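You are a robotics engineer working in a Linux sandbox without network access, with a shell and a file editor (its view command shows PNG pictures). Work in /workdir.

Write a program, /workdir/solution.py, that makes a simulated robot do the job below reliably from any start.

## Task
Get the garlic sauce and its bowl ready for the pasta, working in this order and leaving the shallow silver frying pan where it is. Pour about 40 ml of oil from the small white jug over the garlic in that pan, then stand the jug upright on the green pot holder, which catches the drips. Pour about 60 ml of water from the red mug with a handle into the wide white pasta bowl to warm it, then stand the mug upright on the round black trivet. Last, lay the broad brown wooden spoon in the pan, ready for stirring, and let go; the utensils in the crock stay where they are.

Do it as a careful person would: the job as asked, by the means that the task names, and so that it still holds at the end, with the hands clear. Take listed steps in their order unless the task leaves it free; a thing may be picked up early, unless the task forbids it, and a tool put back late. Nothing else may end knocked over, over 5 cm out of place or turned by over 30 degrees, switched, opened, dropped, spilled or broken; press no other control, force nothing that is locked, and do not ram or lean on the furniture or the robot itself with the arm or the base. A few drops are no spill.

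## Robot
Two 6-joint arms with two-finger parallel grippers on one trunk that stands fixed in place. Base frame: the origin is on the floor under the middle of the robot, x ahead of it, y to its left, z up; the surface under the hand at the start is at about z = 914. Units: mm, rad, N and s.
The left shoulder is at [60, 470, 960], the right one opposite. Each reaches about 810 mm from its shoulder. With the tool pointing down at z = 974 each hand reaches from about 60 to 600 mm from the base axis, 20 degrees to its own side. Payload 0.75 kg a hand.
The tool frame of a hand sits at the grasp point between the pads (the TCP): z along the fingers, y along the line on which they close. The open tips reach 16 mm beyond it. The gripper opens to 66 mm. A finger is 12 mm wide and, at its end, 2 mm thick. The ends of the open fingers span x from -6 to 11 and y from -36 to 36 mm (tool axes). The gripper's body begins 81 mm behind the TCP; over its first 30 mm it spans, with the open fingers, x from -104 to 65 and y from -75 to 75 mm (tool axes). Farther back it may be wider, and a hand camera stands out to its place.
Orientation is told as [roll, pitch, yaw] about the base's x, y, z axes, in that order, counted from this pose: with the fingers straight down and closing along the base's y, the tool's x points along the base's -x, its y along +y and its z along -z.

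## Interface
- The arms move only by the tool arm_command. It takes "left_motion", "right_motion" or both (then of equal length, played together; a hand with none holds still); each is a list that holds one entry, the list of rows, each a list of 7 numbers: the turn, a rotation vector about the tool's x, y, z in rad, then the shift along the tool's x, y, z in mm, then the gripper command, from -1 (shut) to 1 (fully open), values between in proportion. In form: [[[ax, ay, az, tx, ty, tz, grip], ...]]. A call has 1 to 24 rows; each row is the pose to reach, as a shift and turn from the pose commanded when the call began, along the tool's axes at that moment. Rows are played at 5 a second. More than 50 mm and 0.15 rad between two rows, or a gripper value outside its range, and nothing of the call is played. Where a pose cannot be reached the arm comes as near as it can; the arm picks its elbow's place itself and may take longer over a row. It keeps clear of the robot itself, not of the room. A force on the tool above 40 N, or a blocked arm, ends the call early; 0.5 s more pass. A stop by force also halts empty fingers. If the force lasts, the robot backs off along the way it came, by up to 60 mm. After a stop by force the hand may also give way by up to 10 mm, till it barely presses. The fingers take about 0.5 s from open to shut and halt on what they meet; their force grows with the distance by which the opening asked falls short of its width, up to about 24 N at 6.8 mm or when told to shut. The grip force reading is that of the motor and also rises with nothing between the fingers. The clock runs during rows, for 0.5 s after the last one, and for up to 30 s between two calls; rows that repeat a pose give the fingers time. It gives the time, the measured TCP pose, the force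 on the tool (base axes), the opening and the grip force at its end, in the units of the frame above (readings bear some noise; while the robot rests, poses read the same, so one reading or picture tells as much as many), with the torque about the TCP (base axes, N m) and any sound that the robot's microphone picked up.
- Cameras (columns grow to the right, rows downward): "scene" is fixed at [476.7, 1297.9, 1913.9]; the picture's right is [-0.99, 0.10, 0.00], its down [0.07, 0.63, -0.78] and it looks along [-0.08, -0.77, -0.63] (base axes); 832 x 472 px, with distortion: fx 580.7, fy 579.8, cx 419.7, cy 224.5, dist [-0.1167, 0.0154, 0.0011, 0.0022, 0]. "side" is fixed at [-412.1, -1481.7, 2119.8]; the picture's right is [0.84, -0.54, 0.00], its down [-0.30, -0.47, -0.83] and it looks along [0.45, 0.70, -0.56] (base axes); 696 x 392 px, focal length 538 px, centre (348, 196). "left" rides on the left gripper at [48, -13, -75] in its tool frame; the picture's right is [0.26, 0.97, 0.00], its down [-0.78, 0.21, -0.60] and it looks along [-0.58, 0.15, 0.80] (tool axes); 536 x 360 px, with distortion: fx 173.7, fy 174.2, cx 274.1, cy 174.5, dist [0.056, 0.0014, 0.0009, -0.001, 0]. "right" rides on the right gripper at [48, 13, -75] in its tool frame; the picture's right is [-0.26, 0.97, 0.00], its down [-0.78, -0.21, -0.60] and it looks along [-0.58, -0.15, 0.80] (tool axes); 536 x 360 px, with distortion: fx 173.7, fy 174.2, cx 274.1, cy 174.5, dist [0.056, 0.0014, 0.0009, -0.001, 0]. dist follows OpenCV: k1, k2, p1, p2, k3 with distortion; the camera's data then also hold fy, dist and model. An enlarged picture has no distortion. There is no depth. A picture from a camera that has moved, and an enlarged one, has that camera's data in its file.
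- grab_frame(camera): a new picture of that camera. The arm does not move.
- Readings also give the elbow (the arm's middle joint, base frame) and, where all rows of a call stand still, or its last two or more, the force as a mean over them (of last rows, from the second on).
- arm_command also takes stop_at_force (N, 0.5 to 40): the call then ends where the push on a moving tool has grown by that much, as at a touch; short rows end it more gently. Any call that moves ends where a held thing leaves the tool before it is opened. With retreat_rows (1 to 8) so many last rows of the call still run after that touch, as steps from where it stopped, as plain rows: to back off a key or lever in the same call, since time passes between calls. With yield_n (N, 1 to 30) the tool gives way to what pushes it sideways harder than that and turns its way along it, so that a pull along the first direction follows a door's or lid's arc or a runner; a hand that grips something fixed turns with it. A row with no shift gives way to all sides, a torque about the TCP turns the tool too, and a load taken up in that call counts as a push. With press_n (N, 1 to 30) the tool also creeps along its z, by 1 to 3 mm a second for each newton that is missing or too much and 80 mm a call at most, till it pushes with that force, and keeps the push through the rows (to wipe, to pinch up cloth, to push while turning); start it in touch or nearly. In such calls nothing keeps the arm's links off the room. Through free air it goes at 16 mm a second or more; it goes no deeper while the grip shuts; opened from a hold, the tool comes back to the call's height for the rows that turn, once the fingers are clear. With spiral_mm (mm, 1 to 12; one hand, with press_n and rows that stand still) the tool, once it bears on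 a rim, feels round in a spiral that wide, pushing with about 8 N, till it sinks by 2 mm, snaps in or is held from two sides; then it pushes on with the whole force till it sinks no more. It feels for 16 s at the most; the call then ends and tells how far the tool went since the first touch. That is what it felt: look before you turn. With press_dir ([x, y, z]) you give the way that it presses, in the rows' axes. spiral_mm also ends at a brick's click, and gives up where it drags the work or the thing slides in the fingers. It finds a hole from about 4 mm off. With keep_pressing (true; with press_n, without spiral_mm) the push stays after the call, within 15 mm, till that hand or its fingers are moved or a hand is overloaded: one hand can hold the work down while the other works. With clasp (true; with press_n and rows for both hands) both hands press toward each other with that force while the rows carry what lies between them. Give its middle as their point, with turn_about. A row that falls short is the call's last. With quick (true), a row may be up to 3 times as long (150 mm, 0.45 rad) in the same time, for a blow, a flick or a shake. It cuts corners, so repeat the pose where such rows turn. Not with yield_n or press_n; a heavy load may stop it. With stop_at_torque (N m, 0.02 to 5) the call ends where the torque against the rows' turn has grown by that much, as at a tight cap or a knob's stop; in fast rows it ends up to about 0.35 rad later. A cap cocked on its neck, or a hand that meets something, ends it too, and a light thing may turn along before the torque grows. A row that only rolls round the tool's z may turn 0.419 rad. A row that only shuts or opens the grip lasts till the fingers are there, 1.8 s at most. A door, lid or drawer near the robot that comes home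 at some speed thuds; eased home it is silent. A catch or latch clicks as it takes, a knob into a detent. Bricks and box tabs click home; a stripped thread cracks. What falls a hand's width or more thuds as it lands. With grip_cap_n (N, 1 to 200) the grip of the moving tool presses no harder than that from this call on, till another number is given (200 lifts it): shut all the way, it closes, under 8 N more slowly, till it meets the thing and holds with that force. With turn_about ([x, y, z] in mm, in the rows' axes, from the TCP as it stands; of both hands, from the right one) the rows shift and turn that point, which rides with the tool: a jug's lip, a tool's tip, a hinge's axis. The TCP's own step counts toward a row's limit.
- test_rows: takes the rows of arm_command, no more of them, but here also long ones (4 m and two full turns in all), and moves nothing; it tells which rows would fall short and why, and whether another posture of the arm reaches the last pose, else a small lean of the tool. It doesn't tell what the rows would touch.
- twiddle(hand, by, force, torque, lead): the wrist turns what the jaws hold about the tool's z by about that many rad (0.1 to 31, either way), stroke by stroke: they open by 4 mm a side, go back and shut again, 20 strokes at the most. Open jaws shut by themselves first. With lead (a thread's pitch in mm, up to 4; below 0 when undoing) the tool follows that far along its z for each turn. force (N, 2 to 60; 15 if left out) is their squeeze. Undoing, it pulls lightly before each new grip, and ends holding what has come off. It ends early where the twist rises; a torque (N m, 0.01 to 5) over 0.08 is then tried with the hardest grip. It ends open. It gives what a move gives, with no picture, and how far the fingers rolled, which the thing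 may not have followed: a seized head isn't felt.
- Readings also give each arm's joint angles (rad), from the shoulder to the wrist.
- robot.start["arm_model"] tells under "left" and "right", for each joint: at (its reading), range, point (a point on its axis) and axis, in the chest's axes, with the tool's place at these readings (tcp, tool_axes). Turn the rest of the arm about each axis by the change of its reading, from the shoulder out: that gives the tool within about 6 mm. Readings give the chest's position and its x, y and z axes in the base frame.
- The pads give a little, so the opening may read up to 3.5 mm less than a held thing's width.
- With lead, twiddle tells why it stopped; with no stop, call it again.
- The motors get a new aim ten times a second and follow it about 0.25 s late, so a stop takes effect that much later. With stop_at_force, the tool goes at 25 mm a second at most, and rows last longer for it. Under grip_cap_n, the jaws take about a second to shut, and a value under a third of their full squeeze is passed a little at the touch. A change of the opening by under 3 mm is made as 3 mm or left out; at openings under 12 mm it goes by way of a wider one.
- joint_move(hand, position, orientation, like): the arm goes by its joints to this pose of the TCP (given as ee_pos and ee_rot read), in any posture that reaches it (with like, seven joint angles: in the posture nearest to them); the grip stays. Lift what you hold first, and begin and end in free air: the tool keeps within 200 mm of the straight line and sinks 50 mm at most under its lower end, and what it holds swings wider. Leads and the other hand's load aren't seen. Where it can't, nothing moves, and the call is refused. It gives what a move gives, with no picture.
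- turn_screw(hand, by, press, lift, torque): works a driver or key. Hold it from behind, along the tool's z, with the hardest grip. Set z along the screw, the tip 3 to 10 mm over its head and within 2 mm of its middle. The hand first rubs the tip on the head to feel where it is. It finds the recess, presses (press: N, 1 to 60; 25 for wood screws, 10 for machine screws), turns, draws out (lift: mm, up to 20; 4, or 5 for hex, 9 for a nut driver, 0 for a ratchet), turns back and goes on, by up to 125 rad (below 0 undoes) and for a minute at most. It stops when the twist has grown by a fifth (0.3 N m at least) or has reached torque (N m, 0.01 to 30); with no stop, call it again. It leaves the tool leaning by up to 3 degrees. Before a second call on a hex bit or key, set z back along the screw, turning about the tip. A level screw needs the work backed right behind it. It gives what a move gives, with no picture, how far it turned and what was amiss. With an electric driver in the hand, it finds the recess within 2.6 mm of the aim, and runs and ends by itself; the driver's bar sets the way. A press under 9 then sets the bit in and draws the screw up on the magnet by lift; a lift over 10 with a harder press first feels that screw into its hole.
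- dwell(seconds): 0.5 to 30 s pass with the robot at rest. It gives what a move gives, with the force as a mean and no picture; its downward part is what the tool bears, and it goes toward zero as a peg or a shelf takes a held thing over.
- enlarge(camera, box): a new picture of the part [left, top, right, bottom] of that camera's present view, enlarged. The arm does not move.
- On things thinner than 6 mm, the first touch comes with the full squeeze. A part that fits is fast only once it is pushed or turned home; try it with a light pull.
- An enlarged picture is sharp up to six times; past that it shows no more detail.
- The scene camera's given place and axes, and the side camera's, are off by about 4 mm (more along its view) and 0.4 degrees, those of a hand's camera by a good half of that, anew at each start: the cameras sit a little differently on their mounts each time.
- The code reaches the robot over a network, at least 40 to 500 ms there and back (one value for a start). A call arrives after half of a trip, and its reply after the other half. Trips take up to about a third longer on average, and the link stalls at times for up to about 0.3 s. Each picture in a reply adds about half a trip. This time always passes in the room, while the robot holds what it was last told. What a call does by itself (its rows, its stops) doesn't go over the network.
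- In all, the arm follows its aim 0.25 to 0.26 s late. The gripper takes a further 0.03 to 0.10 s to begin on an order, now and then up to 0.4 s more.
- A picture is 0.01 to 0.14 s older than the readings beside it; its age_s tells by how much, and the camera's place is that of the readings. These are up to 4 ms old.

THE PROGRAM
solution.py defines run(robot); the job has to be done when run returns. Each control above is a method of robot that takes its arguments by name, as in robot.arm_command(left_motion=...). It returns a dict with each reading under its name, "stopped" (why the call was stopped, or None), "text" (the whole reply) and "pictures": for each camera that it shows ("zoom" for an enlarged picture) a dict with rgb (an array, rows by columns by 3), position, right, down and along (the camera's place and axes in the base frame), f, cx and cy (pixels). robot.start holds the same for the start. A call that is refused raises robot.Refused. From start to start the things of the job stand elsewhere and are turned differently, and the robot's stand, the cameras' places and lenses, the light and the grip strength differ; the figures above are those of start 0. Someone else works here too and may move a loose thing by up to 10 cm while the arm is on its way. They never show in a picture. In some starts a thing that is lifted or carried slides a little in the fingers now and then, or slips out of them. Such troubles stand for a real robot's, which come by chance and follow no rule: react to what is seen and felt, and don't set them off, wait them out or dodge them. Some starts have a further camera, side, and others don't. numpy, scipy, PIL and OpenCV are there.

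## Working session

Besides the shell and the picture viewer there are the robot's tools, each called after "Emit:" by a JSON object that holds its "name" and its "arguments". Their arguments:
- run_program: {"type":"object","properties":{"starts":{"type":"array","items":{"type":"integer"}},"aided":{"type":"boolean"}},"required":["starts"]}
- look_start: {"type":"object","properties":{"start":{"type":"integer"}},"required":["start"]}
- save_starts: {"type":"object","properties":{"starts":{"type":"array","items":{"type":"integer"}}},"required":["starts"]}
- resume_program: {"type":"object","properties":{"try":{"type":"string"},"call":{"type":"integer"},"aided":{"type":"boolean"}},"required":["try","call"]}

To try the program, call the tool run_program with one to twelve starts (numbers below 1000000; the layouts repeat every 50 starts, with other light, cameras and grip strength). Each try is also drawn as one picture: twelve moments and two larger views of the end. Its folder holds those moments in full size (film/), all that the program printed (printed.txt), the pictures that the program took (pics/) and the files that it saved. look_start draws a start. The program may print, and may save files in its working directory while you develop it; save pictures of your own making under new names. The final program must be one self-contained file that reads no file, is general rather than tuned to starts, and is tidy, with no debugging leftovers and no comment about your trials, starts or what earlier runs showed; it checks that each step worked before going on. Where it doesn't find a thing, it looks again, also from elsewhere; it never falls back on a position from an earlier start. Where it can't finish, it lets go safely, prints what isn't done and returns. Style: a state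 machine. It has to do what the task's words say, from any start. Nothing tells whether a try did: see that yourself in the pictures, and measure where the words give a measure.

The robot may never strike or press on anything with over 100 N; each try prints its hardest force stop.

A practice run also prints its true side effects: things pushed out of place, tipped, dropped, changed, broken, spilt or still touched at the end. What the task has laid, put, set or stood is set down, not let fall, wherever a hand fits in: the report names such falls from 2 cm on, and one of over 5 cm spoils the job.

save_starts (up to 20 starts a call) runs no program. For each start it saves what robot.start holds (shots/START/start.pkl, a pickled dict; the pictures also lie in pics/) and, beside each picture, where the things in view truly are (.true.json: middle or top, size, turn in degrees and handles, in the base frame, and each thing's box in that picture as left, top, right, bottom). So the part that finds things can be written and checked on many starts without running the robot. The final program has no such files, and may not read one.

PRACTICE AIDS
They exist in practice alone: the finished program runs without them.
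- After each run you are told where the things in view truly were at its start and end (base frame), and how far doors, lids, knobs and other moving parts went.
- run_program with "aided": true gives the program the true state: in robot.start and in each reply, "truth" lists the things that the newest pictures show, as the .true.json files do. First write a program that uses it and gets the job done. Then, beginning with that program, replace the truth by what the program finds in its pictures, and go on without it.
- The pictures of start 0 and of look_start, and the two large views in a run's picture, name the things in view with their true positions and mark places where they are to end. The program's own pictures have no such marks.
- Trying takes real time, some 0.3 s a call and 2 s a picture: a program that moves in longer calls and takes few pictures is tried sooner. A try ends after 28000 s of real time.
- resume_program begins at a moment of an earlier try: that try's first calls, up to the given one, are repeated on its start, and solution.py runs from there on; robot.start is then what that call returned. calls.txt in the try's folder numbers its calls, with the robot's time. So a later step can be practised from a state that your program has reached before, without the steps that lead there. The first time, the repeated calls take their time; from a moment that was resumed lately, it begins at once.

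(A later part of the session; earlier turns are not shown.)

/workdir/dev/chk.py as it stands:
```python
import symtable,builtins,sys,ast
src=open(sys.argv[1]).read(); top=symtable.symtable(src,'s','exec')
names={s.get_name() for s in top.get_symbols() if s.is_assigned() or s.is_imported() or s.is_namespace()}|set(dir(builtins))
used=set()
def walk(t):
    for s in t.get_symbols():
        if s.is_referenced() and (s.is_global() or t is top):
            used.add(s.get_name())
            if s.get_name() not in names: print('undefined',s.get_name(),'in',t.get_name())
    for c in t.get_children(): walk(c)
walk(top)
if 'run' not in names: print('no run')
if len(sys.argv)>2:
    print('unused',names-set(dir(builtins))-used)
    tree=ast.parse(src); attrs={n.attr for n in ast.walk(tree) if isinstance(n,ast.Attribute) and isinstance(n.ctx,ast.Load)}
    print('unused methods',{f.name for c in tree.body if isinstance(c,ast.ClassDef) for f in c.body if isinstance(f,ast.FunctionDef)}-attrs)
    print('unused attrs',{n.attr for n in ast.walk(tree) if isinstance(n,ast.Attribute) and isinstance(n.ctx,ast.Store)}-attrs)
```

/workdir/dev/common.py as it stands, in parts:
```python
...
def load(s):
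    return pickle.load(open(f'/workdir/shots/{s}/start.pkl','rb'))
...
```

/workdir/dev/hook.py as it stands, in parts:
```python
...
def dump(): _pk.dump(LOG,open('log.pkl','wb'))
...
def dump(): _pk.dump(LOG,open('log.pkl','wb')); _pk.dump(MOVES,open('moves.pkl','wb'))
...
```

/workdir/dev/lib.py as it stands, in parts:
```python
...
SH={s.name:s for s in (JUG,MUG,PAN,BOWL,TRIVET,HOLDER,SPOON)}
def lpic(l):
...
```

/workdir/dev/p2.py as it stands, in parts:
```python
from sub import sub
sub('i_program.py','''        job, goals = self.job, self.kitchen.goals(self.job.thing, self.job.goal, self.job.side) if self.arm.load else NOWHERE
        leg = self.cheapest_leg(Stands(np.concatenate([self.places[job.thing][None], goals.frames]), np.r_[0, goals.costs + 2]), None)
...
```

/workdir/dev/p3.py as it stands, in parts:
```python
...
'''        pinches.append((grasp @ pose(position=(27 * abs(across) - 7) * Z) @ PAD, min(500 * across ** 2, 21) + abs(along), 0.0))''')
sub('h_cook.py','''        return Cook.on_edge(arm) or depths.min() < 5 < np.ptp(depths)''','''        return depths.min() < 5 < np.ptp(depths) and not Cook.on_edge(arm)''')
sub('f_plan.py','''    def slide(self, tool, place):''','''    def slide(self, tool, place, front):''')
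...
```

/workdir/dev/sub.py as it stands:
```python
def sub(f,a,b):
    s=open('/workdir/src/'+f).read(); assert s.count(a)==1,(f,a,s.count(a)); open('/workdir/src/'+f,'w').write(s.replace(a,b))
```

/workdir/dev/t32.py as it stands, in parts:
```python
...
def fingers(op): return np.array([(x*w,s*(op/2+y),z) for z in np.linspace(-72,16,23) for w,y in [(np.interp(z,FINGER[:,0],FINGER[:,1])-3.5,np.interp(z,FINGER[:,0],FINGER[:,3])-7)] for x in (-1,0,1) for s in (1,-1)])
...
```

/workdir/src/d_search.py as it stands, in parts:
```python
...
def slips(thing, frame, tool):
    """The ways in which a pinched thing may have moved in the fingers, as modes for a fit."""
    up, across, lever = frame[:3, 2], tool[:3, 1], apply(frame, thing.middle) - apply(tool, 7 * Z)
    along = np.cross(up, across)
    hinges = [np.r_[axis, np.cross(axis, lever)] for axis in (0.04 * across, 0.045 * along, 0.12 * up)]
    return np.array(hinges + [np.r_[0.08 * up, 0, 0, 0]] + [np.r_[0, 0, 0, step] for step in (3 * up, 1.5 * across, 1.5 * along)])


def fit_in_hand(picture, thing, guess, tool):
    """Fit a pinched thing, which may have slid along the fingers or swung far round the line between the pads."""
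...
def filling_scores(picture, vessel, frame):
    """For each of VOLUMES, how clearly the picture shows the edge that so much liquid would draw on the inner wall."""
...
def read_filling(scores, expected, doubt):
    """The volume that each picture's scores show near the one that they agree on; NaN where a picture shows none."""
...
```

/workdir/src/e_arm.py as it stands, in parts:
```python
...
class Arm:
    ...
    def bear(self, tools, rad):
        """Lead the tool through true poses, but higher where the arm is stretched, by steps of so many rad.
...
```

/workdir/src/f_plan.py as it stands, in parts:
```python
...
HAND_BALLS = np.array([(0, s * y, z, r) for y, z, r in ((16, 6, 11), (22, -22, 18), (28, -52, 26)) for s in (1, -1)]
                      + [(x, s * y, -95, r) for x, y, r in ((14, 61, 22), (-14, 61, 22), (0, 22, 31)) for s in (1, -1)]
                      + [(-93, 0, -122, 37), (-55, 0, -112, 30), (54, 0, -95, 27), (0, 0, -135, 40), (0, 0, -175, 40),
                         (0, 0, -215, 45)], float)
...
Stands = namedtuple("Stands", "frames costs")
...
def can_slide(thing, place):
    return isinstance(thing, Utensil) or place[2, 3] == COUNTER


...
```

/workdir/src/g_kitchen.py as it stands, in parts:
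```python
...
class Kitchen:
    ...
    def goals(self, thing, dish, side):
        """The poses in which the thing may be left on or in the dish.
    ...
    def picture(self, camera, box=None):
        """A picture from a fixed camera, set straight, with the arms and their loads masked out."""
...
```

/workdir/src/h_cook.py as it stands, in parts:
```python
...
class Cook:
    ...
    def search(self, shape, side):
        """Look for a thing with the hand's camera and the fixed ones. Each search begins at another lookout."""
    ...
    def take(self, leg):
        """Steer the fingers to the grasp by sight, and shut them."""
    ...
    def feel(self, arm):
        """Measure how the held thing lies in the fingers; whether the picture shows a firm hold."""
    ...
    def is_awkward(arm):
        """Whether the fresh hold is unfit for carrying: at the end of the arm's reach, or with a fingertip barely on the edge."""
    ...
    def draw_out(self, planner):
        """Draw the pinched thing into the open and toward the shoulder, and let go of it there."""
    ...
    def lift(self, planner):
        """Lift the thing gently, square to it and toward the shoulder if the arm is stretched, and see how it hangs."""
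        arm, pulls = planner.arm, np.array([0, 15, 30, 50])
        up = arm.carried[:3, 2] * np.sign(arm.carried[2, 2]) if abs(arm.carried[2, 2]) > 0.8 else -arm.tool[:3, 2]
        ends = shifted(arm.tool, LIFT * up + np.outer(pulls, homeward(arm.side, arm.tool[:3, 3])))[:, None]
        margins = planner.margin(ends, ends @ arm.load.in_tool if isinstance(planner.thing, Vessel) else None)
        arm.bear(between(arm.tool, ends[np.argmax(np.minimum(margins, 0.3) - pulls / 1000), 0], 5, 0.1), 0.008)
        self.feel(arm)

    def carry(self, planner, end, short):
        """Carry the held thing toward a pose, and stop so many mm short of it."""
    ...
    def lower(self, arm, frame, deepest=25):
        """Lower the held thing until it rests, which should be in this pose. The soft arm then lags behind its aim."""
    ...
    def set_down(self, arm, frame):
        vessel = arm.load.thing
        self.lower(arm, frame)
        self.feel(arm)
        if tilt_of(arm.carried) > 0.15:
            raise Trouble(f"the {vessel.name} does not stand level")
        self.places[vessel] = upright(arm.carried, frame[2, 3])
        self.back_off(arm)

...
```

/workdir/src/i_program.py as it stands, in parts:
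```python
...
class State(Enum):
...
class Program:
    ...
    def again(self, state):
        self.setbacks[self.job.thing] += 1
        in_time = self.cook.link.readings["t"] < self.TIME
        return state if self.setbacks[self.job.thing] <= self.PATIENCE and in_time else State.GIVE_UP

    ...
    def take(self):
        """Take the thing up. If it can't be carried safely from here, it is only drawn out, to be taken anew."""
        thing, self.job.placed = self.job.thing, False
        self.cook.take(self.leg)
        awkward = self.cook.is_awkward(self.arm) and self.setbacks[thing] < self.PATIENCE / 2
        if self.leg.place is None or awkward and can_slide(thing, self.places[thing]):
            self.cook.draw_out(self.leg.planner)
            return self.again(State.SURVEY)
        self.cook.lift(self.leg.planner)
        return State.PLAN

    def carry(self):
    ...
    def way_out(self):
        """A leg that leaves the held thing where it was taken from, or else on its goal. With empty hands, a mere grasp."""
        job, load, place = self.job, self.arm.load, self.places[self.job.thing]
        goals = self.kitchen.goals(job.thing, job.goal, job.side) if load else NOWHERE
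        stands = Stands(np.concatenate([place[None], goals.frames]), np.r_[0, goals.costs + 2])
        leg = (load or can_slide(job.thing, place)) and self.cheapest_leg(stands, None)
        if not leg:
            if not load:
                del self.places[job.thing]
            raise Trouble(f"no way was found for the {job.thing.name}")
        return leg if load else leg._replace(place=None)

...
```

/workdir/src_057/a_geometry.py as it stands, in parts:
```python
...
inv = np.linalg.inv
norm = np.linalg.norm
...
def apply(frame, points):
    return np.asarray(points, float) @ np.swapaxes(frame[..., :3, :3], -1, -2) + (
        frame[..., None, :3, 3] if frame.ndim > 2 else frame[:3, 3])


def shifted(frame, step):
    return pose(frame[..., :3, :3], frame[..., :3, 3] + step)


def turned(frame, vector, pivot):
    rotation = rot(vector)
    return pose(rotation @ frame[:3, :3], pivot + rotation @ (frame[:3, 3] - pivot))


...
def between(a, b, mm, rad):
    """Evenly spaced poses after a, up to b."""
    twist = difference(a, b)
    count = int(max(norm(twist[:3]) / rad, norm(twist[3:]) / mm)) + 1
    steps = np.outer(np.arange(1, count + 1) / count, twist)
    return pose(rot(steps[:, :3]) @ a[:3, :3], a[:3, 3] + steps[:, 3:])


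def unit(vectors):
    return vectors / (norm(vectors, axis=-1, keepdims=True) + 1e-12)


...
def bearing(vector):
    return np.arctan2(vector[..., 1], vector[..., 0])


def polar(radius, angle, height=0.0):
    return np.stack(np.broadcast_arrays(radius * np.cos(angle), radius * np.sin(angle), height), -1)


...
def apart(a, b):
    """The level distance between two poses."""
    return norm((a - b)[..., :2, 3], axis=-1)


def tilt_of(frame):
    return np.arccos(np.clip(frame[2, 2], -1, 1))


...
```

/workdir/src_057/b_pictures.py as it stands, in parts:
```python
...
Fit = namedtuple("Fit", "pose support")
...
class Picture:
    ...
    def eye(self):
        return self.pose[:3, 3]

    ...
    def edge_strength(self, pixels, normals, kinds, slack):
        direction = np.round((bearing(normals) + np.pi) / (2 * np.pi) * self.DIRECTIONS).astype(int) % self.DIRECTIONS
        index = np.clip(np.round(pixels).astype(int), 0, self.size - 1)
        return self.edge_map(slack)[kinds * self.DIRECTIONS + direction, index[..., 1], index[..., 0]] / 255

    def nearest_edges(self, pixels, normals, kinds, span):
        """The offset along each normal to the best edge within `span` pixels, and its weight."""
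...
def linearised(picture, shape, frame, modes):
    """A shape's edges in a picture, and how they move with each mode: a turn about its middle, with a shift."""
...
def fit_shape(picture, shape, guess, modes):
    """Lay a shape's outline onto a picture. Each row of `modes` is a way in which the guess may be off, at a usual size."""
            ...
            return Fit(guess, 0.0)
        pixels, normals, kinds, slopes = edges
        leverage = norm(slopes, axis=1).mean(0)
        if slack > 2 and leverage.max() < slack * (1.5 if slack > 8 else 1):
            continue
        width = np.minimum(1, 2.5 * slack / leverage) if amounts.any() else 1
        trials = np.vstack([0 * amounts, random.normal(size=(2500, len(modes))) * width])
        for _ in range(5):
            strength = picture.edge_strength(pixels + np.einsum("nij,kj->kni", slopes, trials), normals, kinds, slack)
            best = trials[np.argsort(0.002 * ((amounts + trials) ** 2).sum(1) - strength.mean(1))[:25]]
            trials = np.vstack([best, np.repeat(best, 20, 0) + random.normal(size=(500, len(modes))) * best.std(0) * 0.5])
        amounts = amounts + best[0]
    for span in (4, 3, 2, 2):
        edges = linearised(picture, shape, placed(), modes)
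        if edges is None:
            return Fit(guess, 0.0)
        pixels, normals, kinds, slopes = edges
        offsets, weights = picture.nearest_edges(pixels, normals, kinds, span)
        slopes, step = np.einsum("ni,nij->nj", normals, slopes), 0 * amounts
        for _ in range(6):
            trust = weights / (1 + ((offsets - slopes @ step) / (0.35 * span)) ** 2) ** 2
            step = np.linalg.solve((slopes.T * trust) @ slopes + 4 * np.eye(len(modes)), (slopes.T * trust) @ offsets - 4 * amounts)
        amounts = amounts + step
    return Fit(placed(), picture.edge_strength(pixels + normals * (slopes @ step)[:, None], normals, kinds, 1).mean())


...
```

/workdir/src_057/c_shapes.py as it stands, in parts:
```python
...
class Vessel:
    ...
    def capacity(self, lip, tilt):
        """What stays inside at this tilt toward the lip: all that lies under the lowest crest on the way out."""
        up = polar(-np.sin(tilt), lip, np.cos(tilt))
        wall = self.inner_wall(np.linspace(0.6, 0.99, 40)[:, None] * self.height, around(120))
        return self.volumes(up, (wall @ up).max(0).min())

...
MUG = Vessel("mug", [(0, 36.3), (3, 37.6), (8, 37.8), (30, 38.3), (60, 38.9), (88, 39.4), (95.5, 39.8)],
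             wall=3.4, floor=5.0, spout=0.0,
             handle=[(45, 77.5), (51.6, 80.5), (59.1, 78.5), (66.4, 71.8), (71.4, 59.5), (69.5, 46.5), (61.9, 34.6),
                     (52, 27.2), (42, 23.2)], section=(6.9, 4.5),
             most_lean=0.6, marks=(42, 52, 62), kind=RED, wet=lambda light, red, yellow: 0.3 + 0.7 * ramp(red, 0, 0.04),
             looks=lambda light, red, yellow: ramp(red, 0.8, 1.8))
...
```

View /workdir/viz/a.png

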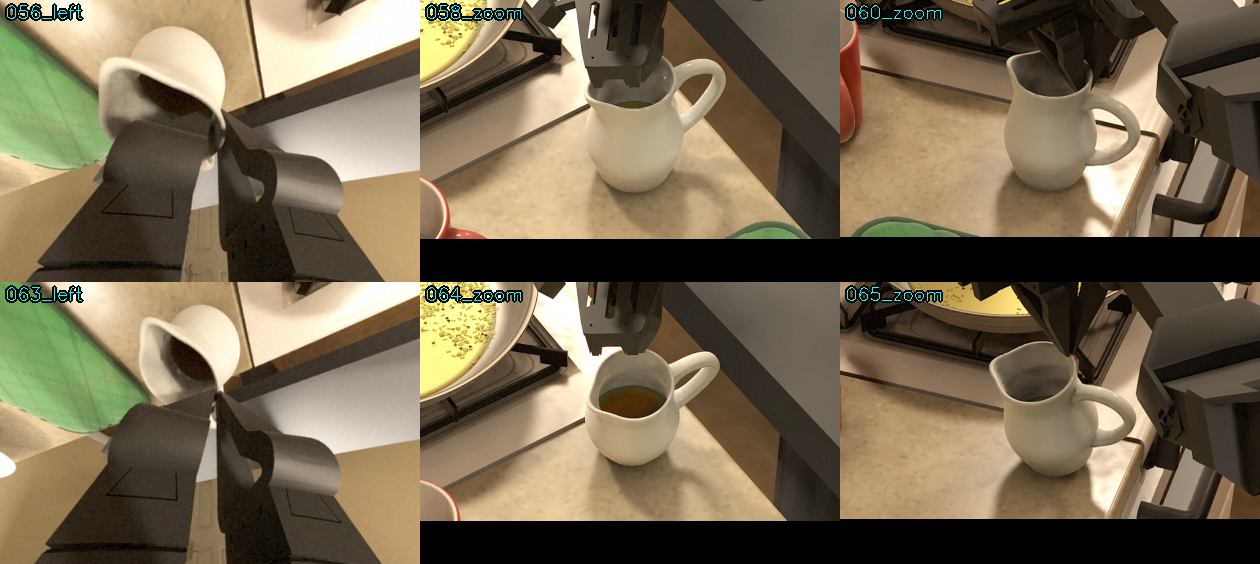

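```bash
cd /workdir/dev; export OMP_NUM_THREADS=1; python3 - <<'E'
from sub import sub
sub('h_cook.py','''        """Lift the thing gently, square to it and toward the shoulder if the arm is stretched, and see how it hangs."""
        arm, pulls = planner.arm, np.array([0, 15, 30, 50])
''','''        """Lift the thing gently, square to it and toward the shoulder if the arm is stretched; how far it slid in the fingers."""
        arm, before, pulls = planner.arm, planner.arm.load.in_tool, np.array([0, 15, 30, 50])
''')
sub('h_cook.py','''0], 5, 0.1), 0.008)
        self.feel(arm)
''','''0], 5, 0.1), 0.008)
        self.feel(arm)
        return norm(apply(arm.load.in_tool - before, planner.thing.middle))
''')
sub('h_cook.py','''        vessel = arm.load.thing
        self.lower(arm, frame)
''','''        """Stand the held vessel down. If it hangs askew, it is levelled only once the edge of its foot is down."""
        vessel, hanging = arm.load.thing, arm.carried
        if tilt_of(hanging) > 0.08:
            edge = polar(vessel.profile(0), bearing(-hanging[2, :3]))
            arm.bear(between(arm.tool, shifted(arm.tool, apply(frame, edge) - apply(hanging, edge)), 5, 0.1), 0.008)
        self.lower(arm, frame)
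''')
sub('i_program.py','''        """Take the thing up. If it can't be carried safely from here, it is only drawn out, to be taken anew."""
        thing, self.job.placed = self.job.thing, False
        self.cook.take(self.leg)
        awkward = self.cook.is_awkward(self.arm) and self.setbacks[thing] < self.PATIENCE / 2
        if self.leg.place is None or awkward and can_slide(thing, self.places[thing]):
            self.cook.draw_out(self.leg.planner)
            return self.again(State.SURVEY)
        self.cook.lift(self.leg.planner)
        return State.PLAN
''','''        """Take the thing up. If it can't be carried safely so, it is only drawn out or put back, to be taken anew."""
        thing, self.job.placed = self.job.thing, False
        place, choosy = self.places[thing], self.setbacks[thing] < self.PATIENCE / 2
        self.cook.take(self.leg)
        if self.leg.place is None or choosy and self.cook.is_awkward(self.arm) and can_slide(thing, place):
            self.cook.draw_out(self.leg.planner)
            return self.again(State.SURVEY)
        slid = self.cook.lift(self.leg.planner) > 11 and isinstance(thing, Vessel)
        if not self.arm.load.firm or choosy and slid:
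            self.leg = self.leg._replace(pour=None, place=self.places[thing])
            return State.PLACE
        return State.PLAN
''')
sub('i_program.py','''        """A leg that leaves the held thing where it was taken from, or else on its goal. With empty hands, a mere grasp."""''','''        """A leg that leaves the held thing where it was taken from or on its goal, as is nearer. With empty hands, a mere grasp."""''')
sub('i_program.py','''        stands = Stands(np.concatenate([place[None], goals.frames]), np.r_[0, goals.costs + 2])
''','''        frames = np.concatenate([place[None], goals.frames])
        stands = Stands(frames, np.r_[0, goals.costs] + apart(frames, self.arm.carried if load else place) / 30)
''')
E
./ss.sh 060 3
cat > t102.py <<'E'
from lib import *
import re,os,warnings; warnings.simplefilter('ignore')
def seqs(pat):
  for d in sorted(glob.glob('/workdir/runs/'+pat)):
    if not os.path.exists(d+'/log.pkl'): continue
    L=pickle.load(open(d+'/log.pkl','rb')); S=[]
    for l in open(d+'/notes.txt'):
        w=l.split(); m=re.search(r'#(\d+)',l)
        if w[2]=='gap': S.append([])
        if w[2]=='in': S[-1].append(dict(hand=L[int(m.group(1))],fixed=[],still='still' in l,i=int(m.group(1))))
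        if w[2]=='fixed': S[-1][-1]['fixed'].append(L[int(m.group(1))])
        if w[2]=='gauge': S[-1][-1]['gauge']=L[int(m.group(1))]
        if w[2]=='PEAK': S[-1][-1]['peak']=1
        if w[2]=='DOSE': S[-1][-1]['dose']=np.array([float(x) for x in re.search(r'\[(.*)\]',l).group(1).split()])
    for s in S: yield d[14:],SH[s[0]['hand']['shape']],s
def ffit(l,V):
    p=lpic(l); f=fit_shape(p,V,l['frame'],np.diag([.07,.07,.07,7,7,7])); f=fit_shape(p,V,f.pose,np.diag([.04,.04,.04,3,3,7])); return f
if __name__=='__main__':
  out=[]
  for n,V,s in list(seqs('060*'))[int(sys.argv[1])::2]:
    for e in s: e['fits']=[ffit(l,V) for l in e['fixed']]
    out.append((n,V.name,[[tuple(f) for f in e['fits']] for e in s]))
  pickle.dump(out,open('o102_%s.pkl'%sys.argv[1],'wb'))
E
time (python3 t102.py 0 & python3 t102.py 1; wait)
cat > t103.py <<'E'
from t102 import *
O={(n,v):f for k in (0,1) for n,v,f in pickle.load(open('o102_%d.pkl'%k,'rb'))}
for n,V,s in seqs('060*'):
    if V.name!=sys.argv[1] or (n,V.name) not in O: continue
    print(n,V.name)
    for e,fs in zip(s,O[n,V.name]):
        if not fs or not ('peak' in e or 'dose' in e): continue
        F=e['hand']['frame']; tool=e['fixed'][0]['tool']
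        def ax(T): return np.degrees((inv(tool)@T)[:2,2])
        print('  %s tilt %4.1f hand %s'%('P' if 'peak' in e else 'g',np.degrees(tilt_of(F)),ax(F).round(1)),' '.join('| %.2f dt %4.1f %s'%(f[1],np.degrees(tilt_of(f[0])-tilt_of(F)),ax(f[0]).round(1)) for f in fs))
E
python3 t103.py mug
```

```text
== /workdir/runs/060_start121 448.4s
[85.5 85. 80.5] 0 4; [52.5 45. 43.5] 36 3; [48. 41. 42.] 38 1; [49.5 41.5 42.5] 39 2; [43. 35. 38.] 43 2; [105.5 nan nan] 0 12; [nan nan nan] 49 12; [nan nan nan] 60 12; 
== /workdir/runs/060_start127 295.9s
[86. 85. 84.] 0 4; [51.5 51.5 47. ] 35 4; [49.5 42.5 42.5] 42 5; [ nan 121. 119.5] 0 12; [ nan 78.5 77. ] 42 19; [nan nan nan] 60 19; 
== /workdir/runs/060_start129 333.9s
[93.5 90. 86.5] 0 4; [63.5 59. 57. ] 30 7; [51.5 46.5 48. ] 42 7; [108.5 108. 103.5] 0 12; [65. 64. 61.5] 44 19; [50.5 48.5 44.5] 59 19; 
== /workdir/runs/060_start131 363.7s
[96. 96. 90.] 0 4; [60. 59. 56.] 36 4; [55.5 50.5 50.5] 41 4; [97.5 95. 94. ] 0 12; [45. 43. 42.] 52 10; [38.5 38. 35. ] 59 10; 
== /workdir/runs/060_start132 330.2s
[79.5 73.5 69. ] 0 4; [41.5 38. 37.5] 35 4; [34. 30.5 30.5] 42 2; [nan nan nan] 0 12; [nan nan nan] 50 12; [48. 49.5 nan] 62 10; 
== /workdir/runs/060_start137 409.2s
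[92. 90.5 94. ] 0 4; [59.5 56.5 53.5] 34 4; [50. 50. 46.] 41 4; [96.5 96. 95.5] 0 12; [44. 42.5 43. ] 52 10; [33. 32.5 32. ] 64 6; 
== /workdir/runs/060_start138 132.8s

CARRY: the left arm stopped in row 15 (left hand): the held thing left the tool; the commanded pose is now the measured one
060_start121 mug
  g tilt 38.3 hand [23.6  2.8] | 0.37 dt  2.8 [22.1 -0.3] | 0.29 dt -0.4 [16.4  2.3]
  P tilt 73.4 hand [22.5  3.1] | 0.25 dt -0.6 [17.9  2.9] | 0.28 dt -0.8 [16.3  2.8]
  g tilt 52.9 hand [22.5  3.1] | 0.32 dt -6.3 [12.9  8.3] | 0.28 dt -1.0 [15.9  3.2]
  P tilt 76.1 hand [22.5  3.1] | 0.27 dt -1.1 [16.6  3.1] | 0.29 dt -1.0 [16.1  2.9]
  g tilt 57.2 hand [22.5  3.1] | 0.26 dt  0.5 [18.8  2. ] | 0.28 dt -1.6 [15.8  3.7]
060_start127 mug
  g tilt 34.5 hand [22.1 -3.1] | 0.32 dt -3.1 [18.2 -0.2] | 0.18 dt -0.9 [19.9 -2.4]
  P tilt 70.4 hand [21.8 -2.2] | 0.26 dt -2.3 [18.2 -0.2] | 0.34 dt -2.7 [18.   0.2]
  g tilt 47.3 hand [21.8 -2.2] | 0.30 dt -3.4 [17.6  0.9] | 0.23 dt -1.4 [18.3 -1.1]
  P tilt 74.1 hand [21.8 -2.2] | 0.25 dt -2.4 [17.5 -0.3] | 0.35 dt -2.4 [17.8 -0.2]
  g tilt 51.8 hand [21.8 -2.2] | 0.30 dt -2.8 [16.5  0.2] | 0.26 dt -4.2 [16.7  1.7]
060_start129 mug
  g tilt 37.9 hand [27.7 -3. ] | 0.36 dt -1.8 [25.2 -1.5] | 0.36 dt -2.4 [25.3 -0.9]
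  P tilt 73.7 hand [26.5 -2.9] | 0.32 dt -2.9 [24.9 -0.2] | 0.33 dt -2.9 [24.5 -0.3]
  g tilt 50.4 hand [26.5 -2.9] | 0.34 dt -2.5 [24.7 -0.6] | 0.32 dt -2.8 [24.8 -0.3]
  P tilt 77.2 hand [26.5 -2.9] | 0.30 dt -2.9 [24.6 -0.2] | 0.31 dt  2.4 [20.2 -6. ]
  g tilt 55.9 hand [25.9 -2.3] | 0.35 dt -2.3 [24.4 -0.2] | 0.31 dt -2.6 [24.3  0.1]
060_start131 mug
  g tilt 40.3 hand [17.  2.] | 0.31 dt  0.3 [15.9  1.5] | 0.35 dt -0.2 [15.2  2. ]
  P tilt 76.1 hand [16.6  3.1] | 0.27 dt -0.0 [15.6  3. ] | 0.20 dt -0.7 [14.2  3.5]
  g tilt 57.4 hand [16.5  3.5] | 0.27 dt -0.0 [14.7  3.3] | 0.25 dt -0.3 [14.   3.5]
  P tilt 78.2 hand [16.5  3.5] | 0.27 dt -0.0 [15.3  3.4] | 0.25 dt -0.8 [13.7  4. ]
  g tilt 59.6 hand [16.   3.8] | 0.26 dt  0.1 [14.1  3.5] | 0.21 dt -0.2 [13.4  3.7]
060_start132 mug
  g tilt 37.0 hand [23.4  0.5] | 0.21 dt  0.9 [17.9 -0.3] | 0.30 dt  0.3 [15.6  0.6]
  P tilt 72.2 hand [22.7  0.9] | 0.33 dt -1.3 [15.4  1.6] | 0.30 dt -1.0 [15.5  1.2]
  g tilt 51.2 hand [21.6  0.8] | 0.28 dt -1.2 [14.5  1.6] | 0.32 dt -0.5 [14.6  0.8]
  P tilt 74.5 hand [20.6  1.1] | 0.34 dt -0.9 [14.6  1.4] | 0.30 dt -0.6 [14.5  1. ]
  g tilt 56.1 hand [19.3  0.8] | 0.29 dt -1.1 [13.6  1.5] | 0.34 dt -0.2 [13.6  0.6]
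060_start137 mug
  g tilt 41.1 hand [16.8 -1.3] | 0.34 dt -0.2 [17.2 -1.5] | 0.31 dt -0.8 [17.3 -2.1]
  P tilt 76.3 hand [16.6 -2.6] | 0.25 dt  1.2 [18.3 -1.7] | 0.30 dt -4.4 [14.7 -6.8]
  g tilt 58.0 hand [15.9 -3.7] | 0.31 dt  0.5 [16.6 -3.3] | 0.30 dt  0.3 [17.2 -3.6]
  P tilt 78.3 hand [15.9 -3.7] | 0.27 dt  0.5 [18.1 -3.4] | 0.28 dt -4.4 [13.9 -7.9]
  g tilt 62.7 hand [15.8 -4. ] | 0.26 dt  0.3 [16.5 -3.8] | 0.29 dt  5.5 [21.4  0.8]
real	1m37.814s
user	2m59.954s
sys	0m8.919s
```

```bash
cd /workdir/dev; export OMP_NUM_THREADS=1; cat > t104.py <<'E'
from t102 import *
def fit_views(pictures, shape, guess, modes):
    modes = np.broadcast_to(modes, (len(pictures), *np.shape(modes)[-2:]))
    amounts, random = np.zeros(modes.shape[1]), np.random.default_rng(0)
    def placed(ways):
        twist = amounts @ ways
        return shifted(turned(guess, twist[:3], apply(guess, shape.middle)), twist[3:])
    def edges():
        found = [(picture, linearised(picture, shape, placed(ways), ways)) for picture, ways in zip(pictures, modes)]
        return [(picture, *edge) for picture, edge in found if edge]
    for slack in (16, 8, 4, 2):
        views = edges()
        if not views: return Fit(guess, 0.0)
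        leverage = np.max([norm(slopes, axis=1).mean(0) for *_, slopes in views], axis=0)
        if slack > 2 and leverage.max() < slack * (1.5 if slack > 8 else 1): continue
        width = np.minimum(1, 2.5 * slack / leverage) if amounts.any() else 1
        trials = np.vstack([0 * amounts, random.normal(size=(2500, len(amounts))) * width])
        for _ in range(5):
            strength = np.hstack([picture.edge_strength(pixels + np.einsum("nij,kj->kni", slopes, trials,optimize=True), normals, kinds, slack) for picture, pixels, normals, kinds, slopes in views])
            best = trials[np.argsort(0.002 / len(views) * ((amounts + trials) ** 2).sum(1) - strength.mean(1))[:25]]
            trials = np.vstack([best, np.repeat(best, 20, 0) + random.normal(size=(500, len(amounts))) * best.std(0) * 0.5])
        amounts = amounts + best[0]
    for span in (4, 3, 2, 2):
        views = edges()
        if not views: return Fit(guess, 0.0)
        offsets, weights = np.hstack([picture.nearest_edges(pixels, normals, kinds, span) for picture, pixels, normals, kinds, _ in views])
        slopes, step = np.vstack([np.einsum("ni,nij->nj", normals, slopes) for _, _, normals, _, slopes in views]), 0 * amounts
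        for _ in range(6):
            trust = weights / (1 + ((offsets - slopes @ step) / (0.35 * span)) ** 2) ** 2
            step = np.linalg.solve((slopes.T * trust) @ slopes + 4 * np.eye(len(amounts)), (slopes.T * trust) @ offsets - 4 * amounts)
        amounts = amounts + step
    return Fit(placed(modes[0]), [picture.edge_strength(pixels + slopes @ step, normals, kinds, 1).mean() for picture, pixels, normals, kinds, slopes in views])
def shade(p,tool,shrink):
    B=HAND_BALLS.copy(); B[:6,1]-=np.sign(B[:6,1])*14; C=apply(tool,B[:,:3]); R=B[:,3]-shrink
    def hidden(points):
        rays = unit(p.eye - points)[..., None, :]; offsets = C - points[..., None, :]
        along = np.maximum((offsets * rays).sum(-1,keepdims=True), 0)
        return (norm(offsets - along * rays, axis=-1) < R).any(-1)
    p.hidden=hidden
def joint(hp,fps,V,F,tool,size):
    views=[hp]
    for p in fps:
        f=fit_shape(p,V,F,np.diag([.05,.05,.05,7,7,7]))
        if f.support>.15:
            d=apply(F,V.middle)-apply(f.pose,V.middle); p.pose=shifted(p.pose,d); 
            if hasattr(p,'tool0'): shade(p,shifted(tool,d),0)
            views.append(p)
    S=slips(V,F,tool)*size; n=len(views); M=np.zeros((n,7+3*(n-1),6)); M[:,:7]=S; M[1:,:7,3:]=0
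    for k in range(1,n): M[k,4+3*k:7+3*k,3:]=np.eye(3)*1.0
    f=fit_views(views,V,F,M)
    return f
if __name__=='__main__':
  out=[]; mode=sys.argv[2]
  for n,V,s in [x for x in seqs('060*') if x[1].name==sys.argv[3]][int(sys.argv[1])::2]:
    T=None; R=[]
    for e in s:
        hp=lpic(e['hand']); tool=hp.tool
        F=e['hand']['frame'] if T is None else fit_in_hand(hp,V,tool@T,tool).pose
        fps=[lpic(l) for l in e['fixed']][:1 if '1' in mode else 2]
        if 'm' in mode:
            for p in fps: shade(p,tool,0); p.tool0=1
        f=joint(hp,fps,V,F,tool,1.0) if fps else Fit(F,[0])
        T=inv(tool)@f.pose; R.append((T,tool,f.support))
    out.append((n,V.name,R))
  pickle.dump(out,open('o104_%s_%s_%s.pkl'%(sys.argv[1],mode,sys.argv[3]),'wb'))
E
cat > t105.py <<'E'
from t102 import *
v=sys.argv[1]; S={n:s for n,V,s in seqs('060*') if V.name==v}; V=SH[v]
for mode in sys.argv[2:]:
  O={n:f for k in (0,1) for n,_,f in pickle.load(open('o104_%d_%s_%s.pkl'%(k,mode,v),'rb'))} if mode!='cur' else {n:[(inv(lpic(e['hand']).tool)@e['hand']['frame'],lpic(e['hand']).tool,[0]) for e in s] for n,s in S.items()}
  print('==',mode); C=[]; SC=[]; J=[]
  for n,s in S.items():
    if len(s)!=len(O[n]): continue
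    txt=''; sc=[]; cap=None; exp=V is MUG and 112 or 88
    ax=np.array([np.degrees(T[:2,2]) for T,_,_ in O[n]]); J.append(np.abs(np.diff(ax[3:-3],axis=0)).mean(0))
    for e,(T,tool,sup) in zip(s,O[n]):
        F=tool@T
        if 'peak' in e: cap=V.capacity(bearing(-F[2,:3]),tilt_of(F)); txt+=' P %s'%np.degrees(T[:2,2]).round(1)
        if 'gauge' in e: sc.append(filling_scores(lpic(e['gauge']),V,F)); SC.append(sc[-1].max())
        if 'dose' in e:
            r=read_filling(sc,exp if cap is None else cap+8,30); sc=[]; txt+=' %s'%r.round()
            if cap: C.append(np.nanmedian(r)-cap); txt+=' c %.0f'%C[-1]
    print(n[9:],txt)
  print('clings %.1f +- %.1f, edge score %.3f, jitter'%(np.nanmean(C),np.nanstd(C),np.mean(SC)),np.mean(J,0))
E
time (for m in n m; do python3 t104.py 0 $m mug & python3 t104.py 1 $m mug; wait; done); python3 t105.py mug cur n m
```

```text
== cur
121  [104.  nan  nan] P [22.6  3.1] [nan nan nan] c nan P [22.6  3.1] [nan nan nan] c nan
127  [ nan 122. 120.] P [21.8 -2. ] [nan 80. nan] c 21 P [21.8 -2.1] [nan nan nan] c nan
129  [108. 108. 105.] P [26.5 -2.9] [66. 64. 62.] c 20 P [26.5 -2.9] [51. 48. 46.] c 19
131  [98. 95. 94.] P [16.7  3.2] [45. 44. 42.] c 10 P [16.6  3.6] [38. 38. 35.] c 12
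132  [nan nan nan] P [22.8  0.9] [nan nan nan] c nan P [20.6  1. ] [47. 50. nan] c 8
137  [96. 96. 96.] P [16.5 -2.8] [44. 42. 42.] c 10 P [15.9 -3.8] [32. 33. 32.] c 7
clings 13.6 +- 5.5, edge score 0.331, jitter [0.2  0.16]
== n
121  [108. 108. 108.] P [17.3  3.1] [59. 58. 58.] c 10 P [16.6  3.1] [38. 38. 40.] c 1
127  [118. 118. 116.] P [18.   0.5] [80. 80. 79.] c 6 P [17.5 -0. ] [58. 58. 57.] c 5
129  [96. 97. 96.] P [24.7 -0.3] [56. 56. 56.] c -1 P [24.3 -0.3] [40. 42. 42.] c 1
131  [97. 96. 94.] P [15.6  3.8] [44. 42. 42.] c 5 P [15.3  4. ] [35. 35. 35.] c 7
132  [105. 104. 102.] P [15.5  1.5] [64. 64. 64.] c 8 P [14.5  1.3] [52. 52. 52.] c 8
137  [96. 96. 95.] P [17.1 -3.7] [42. 43. 43.] c 7 P [16.8 -4.3] [33. 34. 32.] c 7
clings 5.3 +- 3.1, edge score 0.561, jitter [0.41 0.38]bash:  4214 Killed                     python3 t104.py 1 $m mug
bash:  4213 Killed                     python3 t104.py 0 $m mug

real	1m45.272s
user	2m55.874s
sys	0m10.335s
Traceback (most recent call last):
  File "/workdir/dev/t105.py", line 4, in <module>
    O={n:f for k in (0,1) for n,_,f in pickle.load(open('o104_%d_%s_%s.pkl'%(k,mode,v),'rb'))} if mode!='cur' else {n:[(inv(lpic(e['hand']).tool)@e['hand']['frame'],lpic(e['hand']).tool,[0]) for e in s] for n,s in S.items()}
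                                                   ~~~~^^^^^^^^^^^^^^^^^^^^^^^^^^^^^^^^^^^^^
FileNotFoundError: [Errno 2] No such file or directory: 'o104_0_m_mug.pkl'
```

```bash
cd /workdir; ls src dev | head -200; wc src/*; cat dev/mk.sh; cat dev/hook.py
```

```text
dev:
bowls.pkl
chk.py
circ.py
common.py
e1.py
e10.py
e11.py
e12.py
e13.py
e14.py
e14a.py
e15.py
e16.py
e17.py
e18.py
e19.py
e2.py
e20.py
e21.py
e22.py
e23.py
e24.py
e25.py
e26.py
e3.py
e4.py
e5.py
e6.py
e7.py
e8.py
e9.py
fit0.py
fr.pkl
fr.py
gz.py
herr.pkl
herr.py
herr2.py
hook.py
jugfit.pkl
jugviews.pkl
lev.py
lib.py
lib0.py
manh.py
mk.sh
mugfixed.pkl
muglooks.pkl
mv.py
nn.sh
none.py
o0.pkl
o0.txt
o1.pkl
o1.txt
o102_0.pkl
o102_1.pkl
o104_0_n_mug.pkl
o104_1_n_mug.pkl
o52a.txt
o52b.txt
o56.pkl
o91_0.pkl
o91_1.pkl
o94_0.pkl
o94_1.pkl
p1.py
p2.py
p3.py
refine.py
refine2.py
seqs.pkl
shape.py
shape2.py
spoonviews.pkl
ss.sh
st.py
sub.py
sum6.sh
t1.py
t10.py
t100.py
t101.py
t102.py
t103.py
t104.py
t105.py
t11.py
t12.py
t13.py
t14.py
t15.py
t16.py
t17.py
t18.py
t19.py
t2.py
t20.py
t21.py
t22.py
t23.py
t24.py
t25.py
t26.py
t27.py
t28.py
t29.py
t3.py
t30.py
t31.py
t32.py
t33.py
t34.py
t35.py
t36.py
t37.py
t38.py
t39.py
t4.py
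t40.py
t41.py
t42.py
t43.py
t44.py
t45.py
t46.py
t47.py
t48.py
t49.py
t4b.py
t5.py
t50.py
t51.py
t52.py
t53.py
t54.py
t55.py
t56.py
t57.py
t58.py
t6.py
t60.py
t61.py
t62.py
t63.py
t64.py
t65.py
t66.py
t67.py
t68.py
t7.py
t70.py
t71.py
t72.py
t73.py
t8.py
t80.py
t81.py
t82.py
t83.py
t84.py
t85.py
t86.py
t87.py
t88.py
t9.py
t90.py
t91.py
t92.py
t93.py
t94.py
t95.py
t96.py
t97.py
t98.py
t99.py
tmp_012_start1.pkl
tmp_013_start9.pkl
tmp_014_start1.pkl
tmp_014_start14.pkl
tmp_014_start9.pkl
views.pkl

src:
a_geometry.py
b_pictures.py
c_shapes.py
d_search.py
e_arm.py
f_plan.py
g_kitchen.py
h_cook.py
i_program.py
   177    924   6768 src/a_geometry.py
   210   1342  11095 src/b_pictures.py
   217   1560  12740 src/c_shapes.py
   190   1216  10002 src/d_search.py
   247   1382  12805 src/e_arm.py
   322   2703  19854 src/f_plan.py
   127    830   7253 src/g_kitchen.py
   302   1877  16957 src/h_cook.py
   299   1392  13180 src/i_program.py
  2091  13226 110654 total
#!/bin/sh
cd /workdir; cat src/[a-y]_*.py dev/hook.py dev/$1 > solution.py; python3 dev/chk.py solution.py

# ---- development hook
import pickle as _pk, time as _time
np.set_printoptions(precision=2,suppress=True,linewidth=170)
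LOG=[]; STATE={'tag':'','truth':None,'arms':{}}
_pic0=Link.picture; _move0=Link.move
def _pic(self,camera,box=None):
    reply = self.robot.grab_frame(camera=camera) if box is None else self.robot.enlarge(camera=camera, box=box)
    d=dict(reply["pictures"][camera if box is None else "zoom"]); p=Picture(d)
    d['rgb']=cv2.imencode('.png',d['rgb'])[1]
    LOG.append(dict(tag=STATE['tag'],camera=camera,zoom=box is not None,pic=d,truth=reply.get('truth'),read={k:v for k,v in self.readings.items() if k not in('pictures','truth','text')},errors={s:a.errors.copy() for s,a in STATE['arms'].items()},mount={s:a.mount for s,a in STATE['arms'].items()}))
    p.index=len(LOG)-1
    return p
Link.picture=_pic
_init0=Arm.__init__
def _init(self,link,side): _init0(self,link,side); STATE['arms'][side]=self
Arm.__init__=_init
def dump(): _pk.dump(LOG,open('log.pkl','wb'))
def truth_of(link): 
    return {t['name']:t for t in link.robot.dwell(seconds=.5)['truth']}
def axis_of(t,off):
    a=np.radians(t['yaw']); return pose(spin(Z,a),[*(np.array(t['centre'][:2])-off*np.array([np.cos(a),np.sin(a)])),t['foot_top_z'][0]])

NOTES=[]
_NF=open('notes.txt','w',buffering=1)
def note(*a,picture=None,shape=None,frame=None,**kw):
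    print('%3d %4.0f'%(len(MOVES),_time.process_time()),*[np.round(x,3) if isinstance(x,float) else x for x in a],'' if picture is None else '#%d'%picture.index,file=_NF)
    if picture is not None: LOG[picture.index].update(pose=picture.pose.copy(),shape=getattr(shape,'name',None),frame=frame,note=a[0],**kw)
MOVES=[]
def _move(self,control,**arguments):
    r=_move0(self,control,**arguments)
    MOVES.append(dict(control=control,args=arguments,tag=STATE['tag'],npic=len(LOG),read={k:v for k,v in self.readings.items() if k not in('pictures','truth','text')},truth=self.readings.get('truth'),load={s:a.load and (a.load[0].name,a.load[1]) for s,a in STATE['arms'].items()},before={s:a.command for s,a in STATE['arms'].items()}))
    return r
Link.move=_move
def dump(): _pk.dump(LOG,open('log.pkl','wb')); _pk.dump(MOVES,open('moves.pkl','wb'))
def describe(p):
    if p is None: return None
    G=p.grasp; v=p.planner.thing; txt='%5s '%p.planner.arm.side
    if p.place is None: return txt+'mere grasp %s'%G[:3,2]
    if v is SPOON: return txt+'axis %s cam %.0f place %s yaw %.0f'%(G[:3,2],apply(G,p.planner.arm.mount[:3,3])[0],p.place[:3,3],np.degrees(bearing(p.place[:3,0])))
    txt+='az %4.0f lean %.2f sight %.1f'%(np.degrees(bearing(G[:3,3])),np.arccos(-G[2,2]),lips_for(v,G,p.planner.arm.mount[:3,3])[1].min(initial=9))
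    if p.pour: txt+=' lip %4.0f head %4.0f spot %s rise %.0f pull %3.0f'%(np.degrees(wrap(p.pour.lip-bearing(G[:3,3]))),np.degrees(p.pour.heading),p.pour.spot.round(),p.pour.rise,norm(p.pour.pull))
    return txt+' place %s'%p.place[:3,3].round()
run2=run
def run(robot):
    try: run2(robot)
    except Exception:
        import traceback; traceback.print_exc(limit=-2,file=__import__('sys').stdout)
    dump()
```

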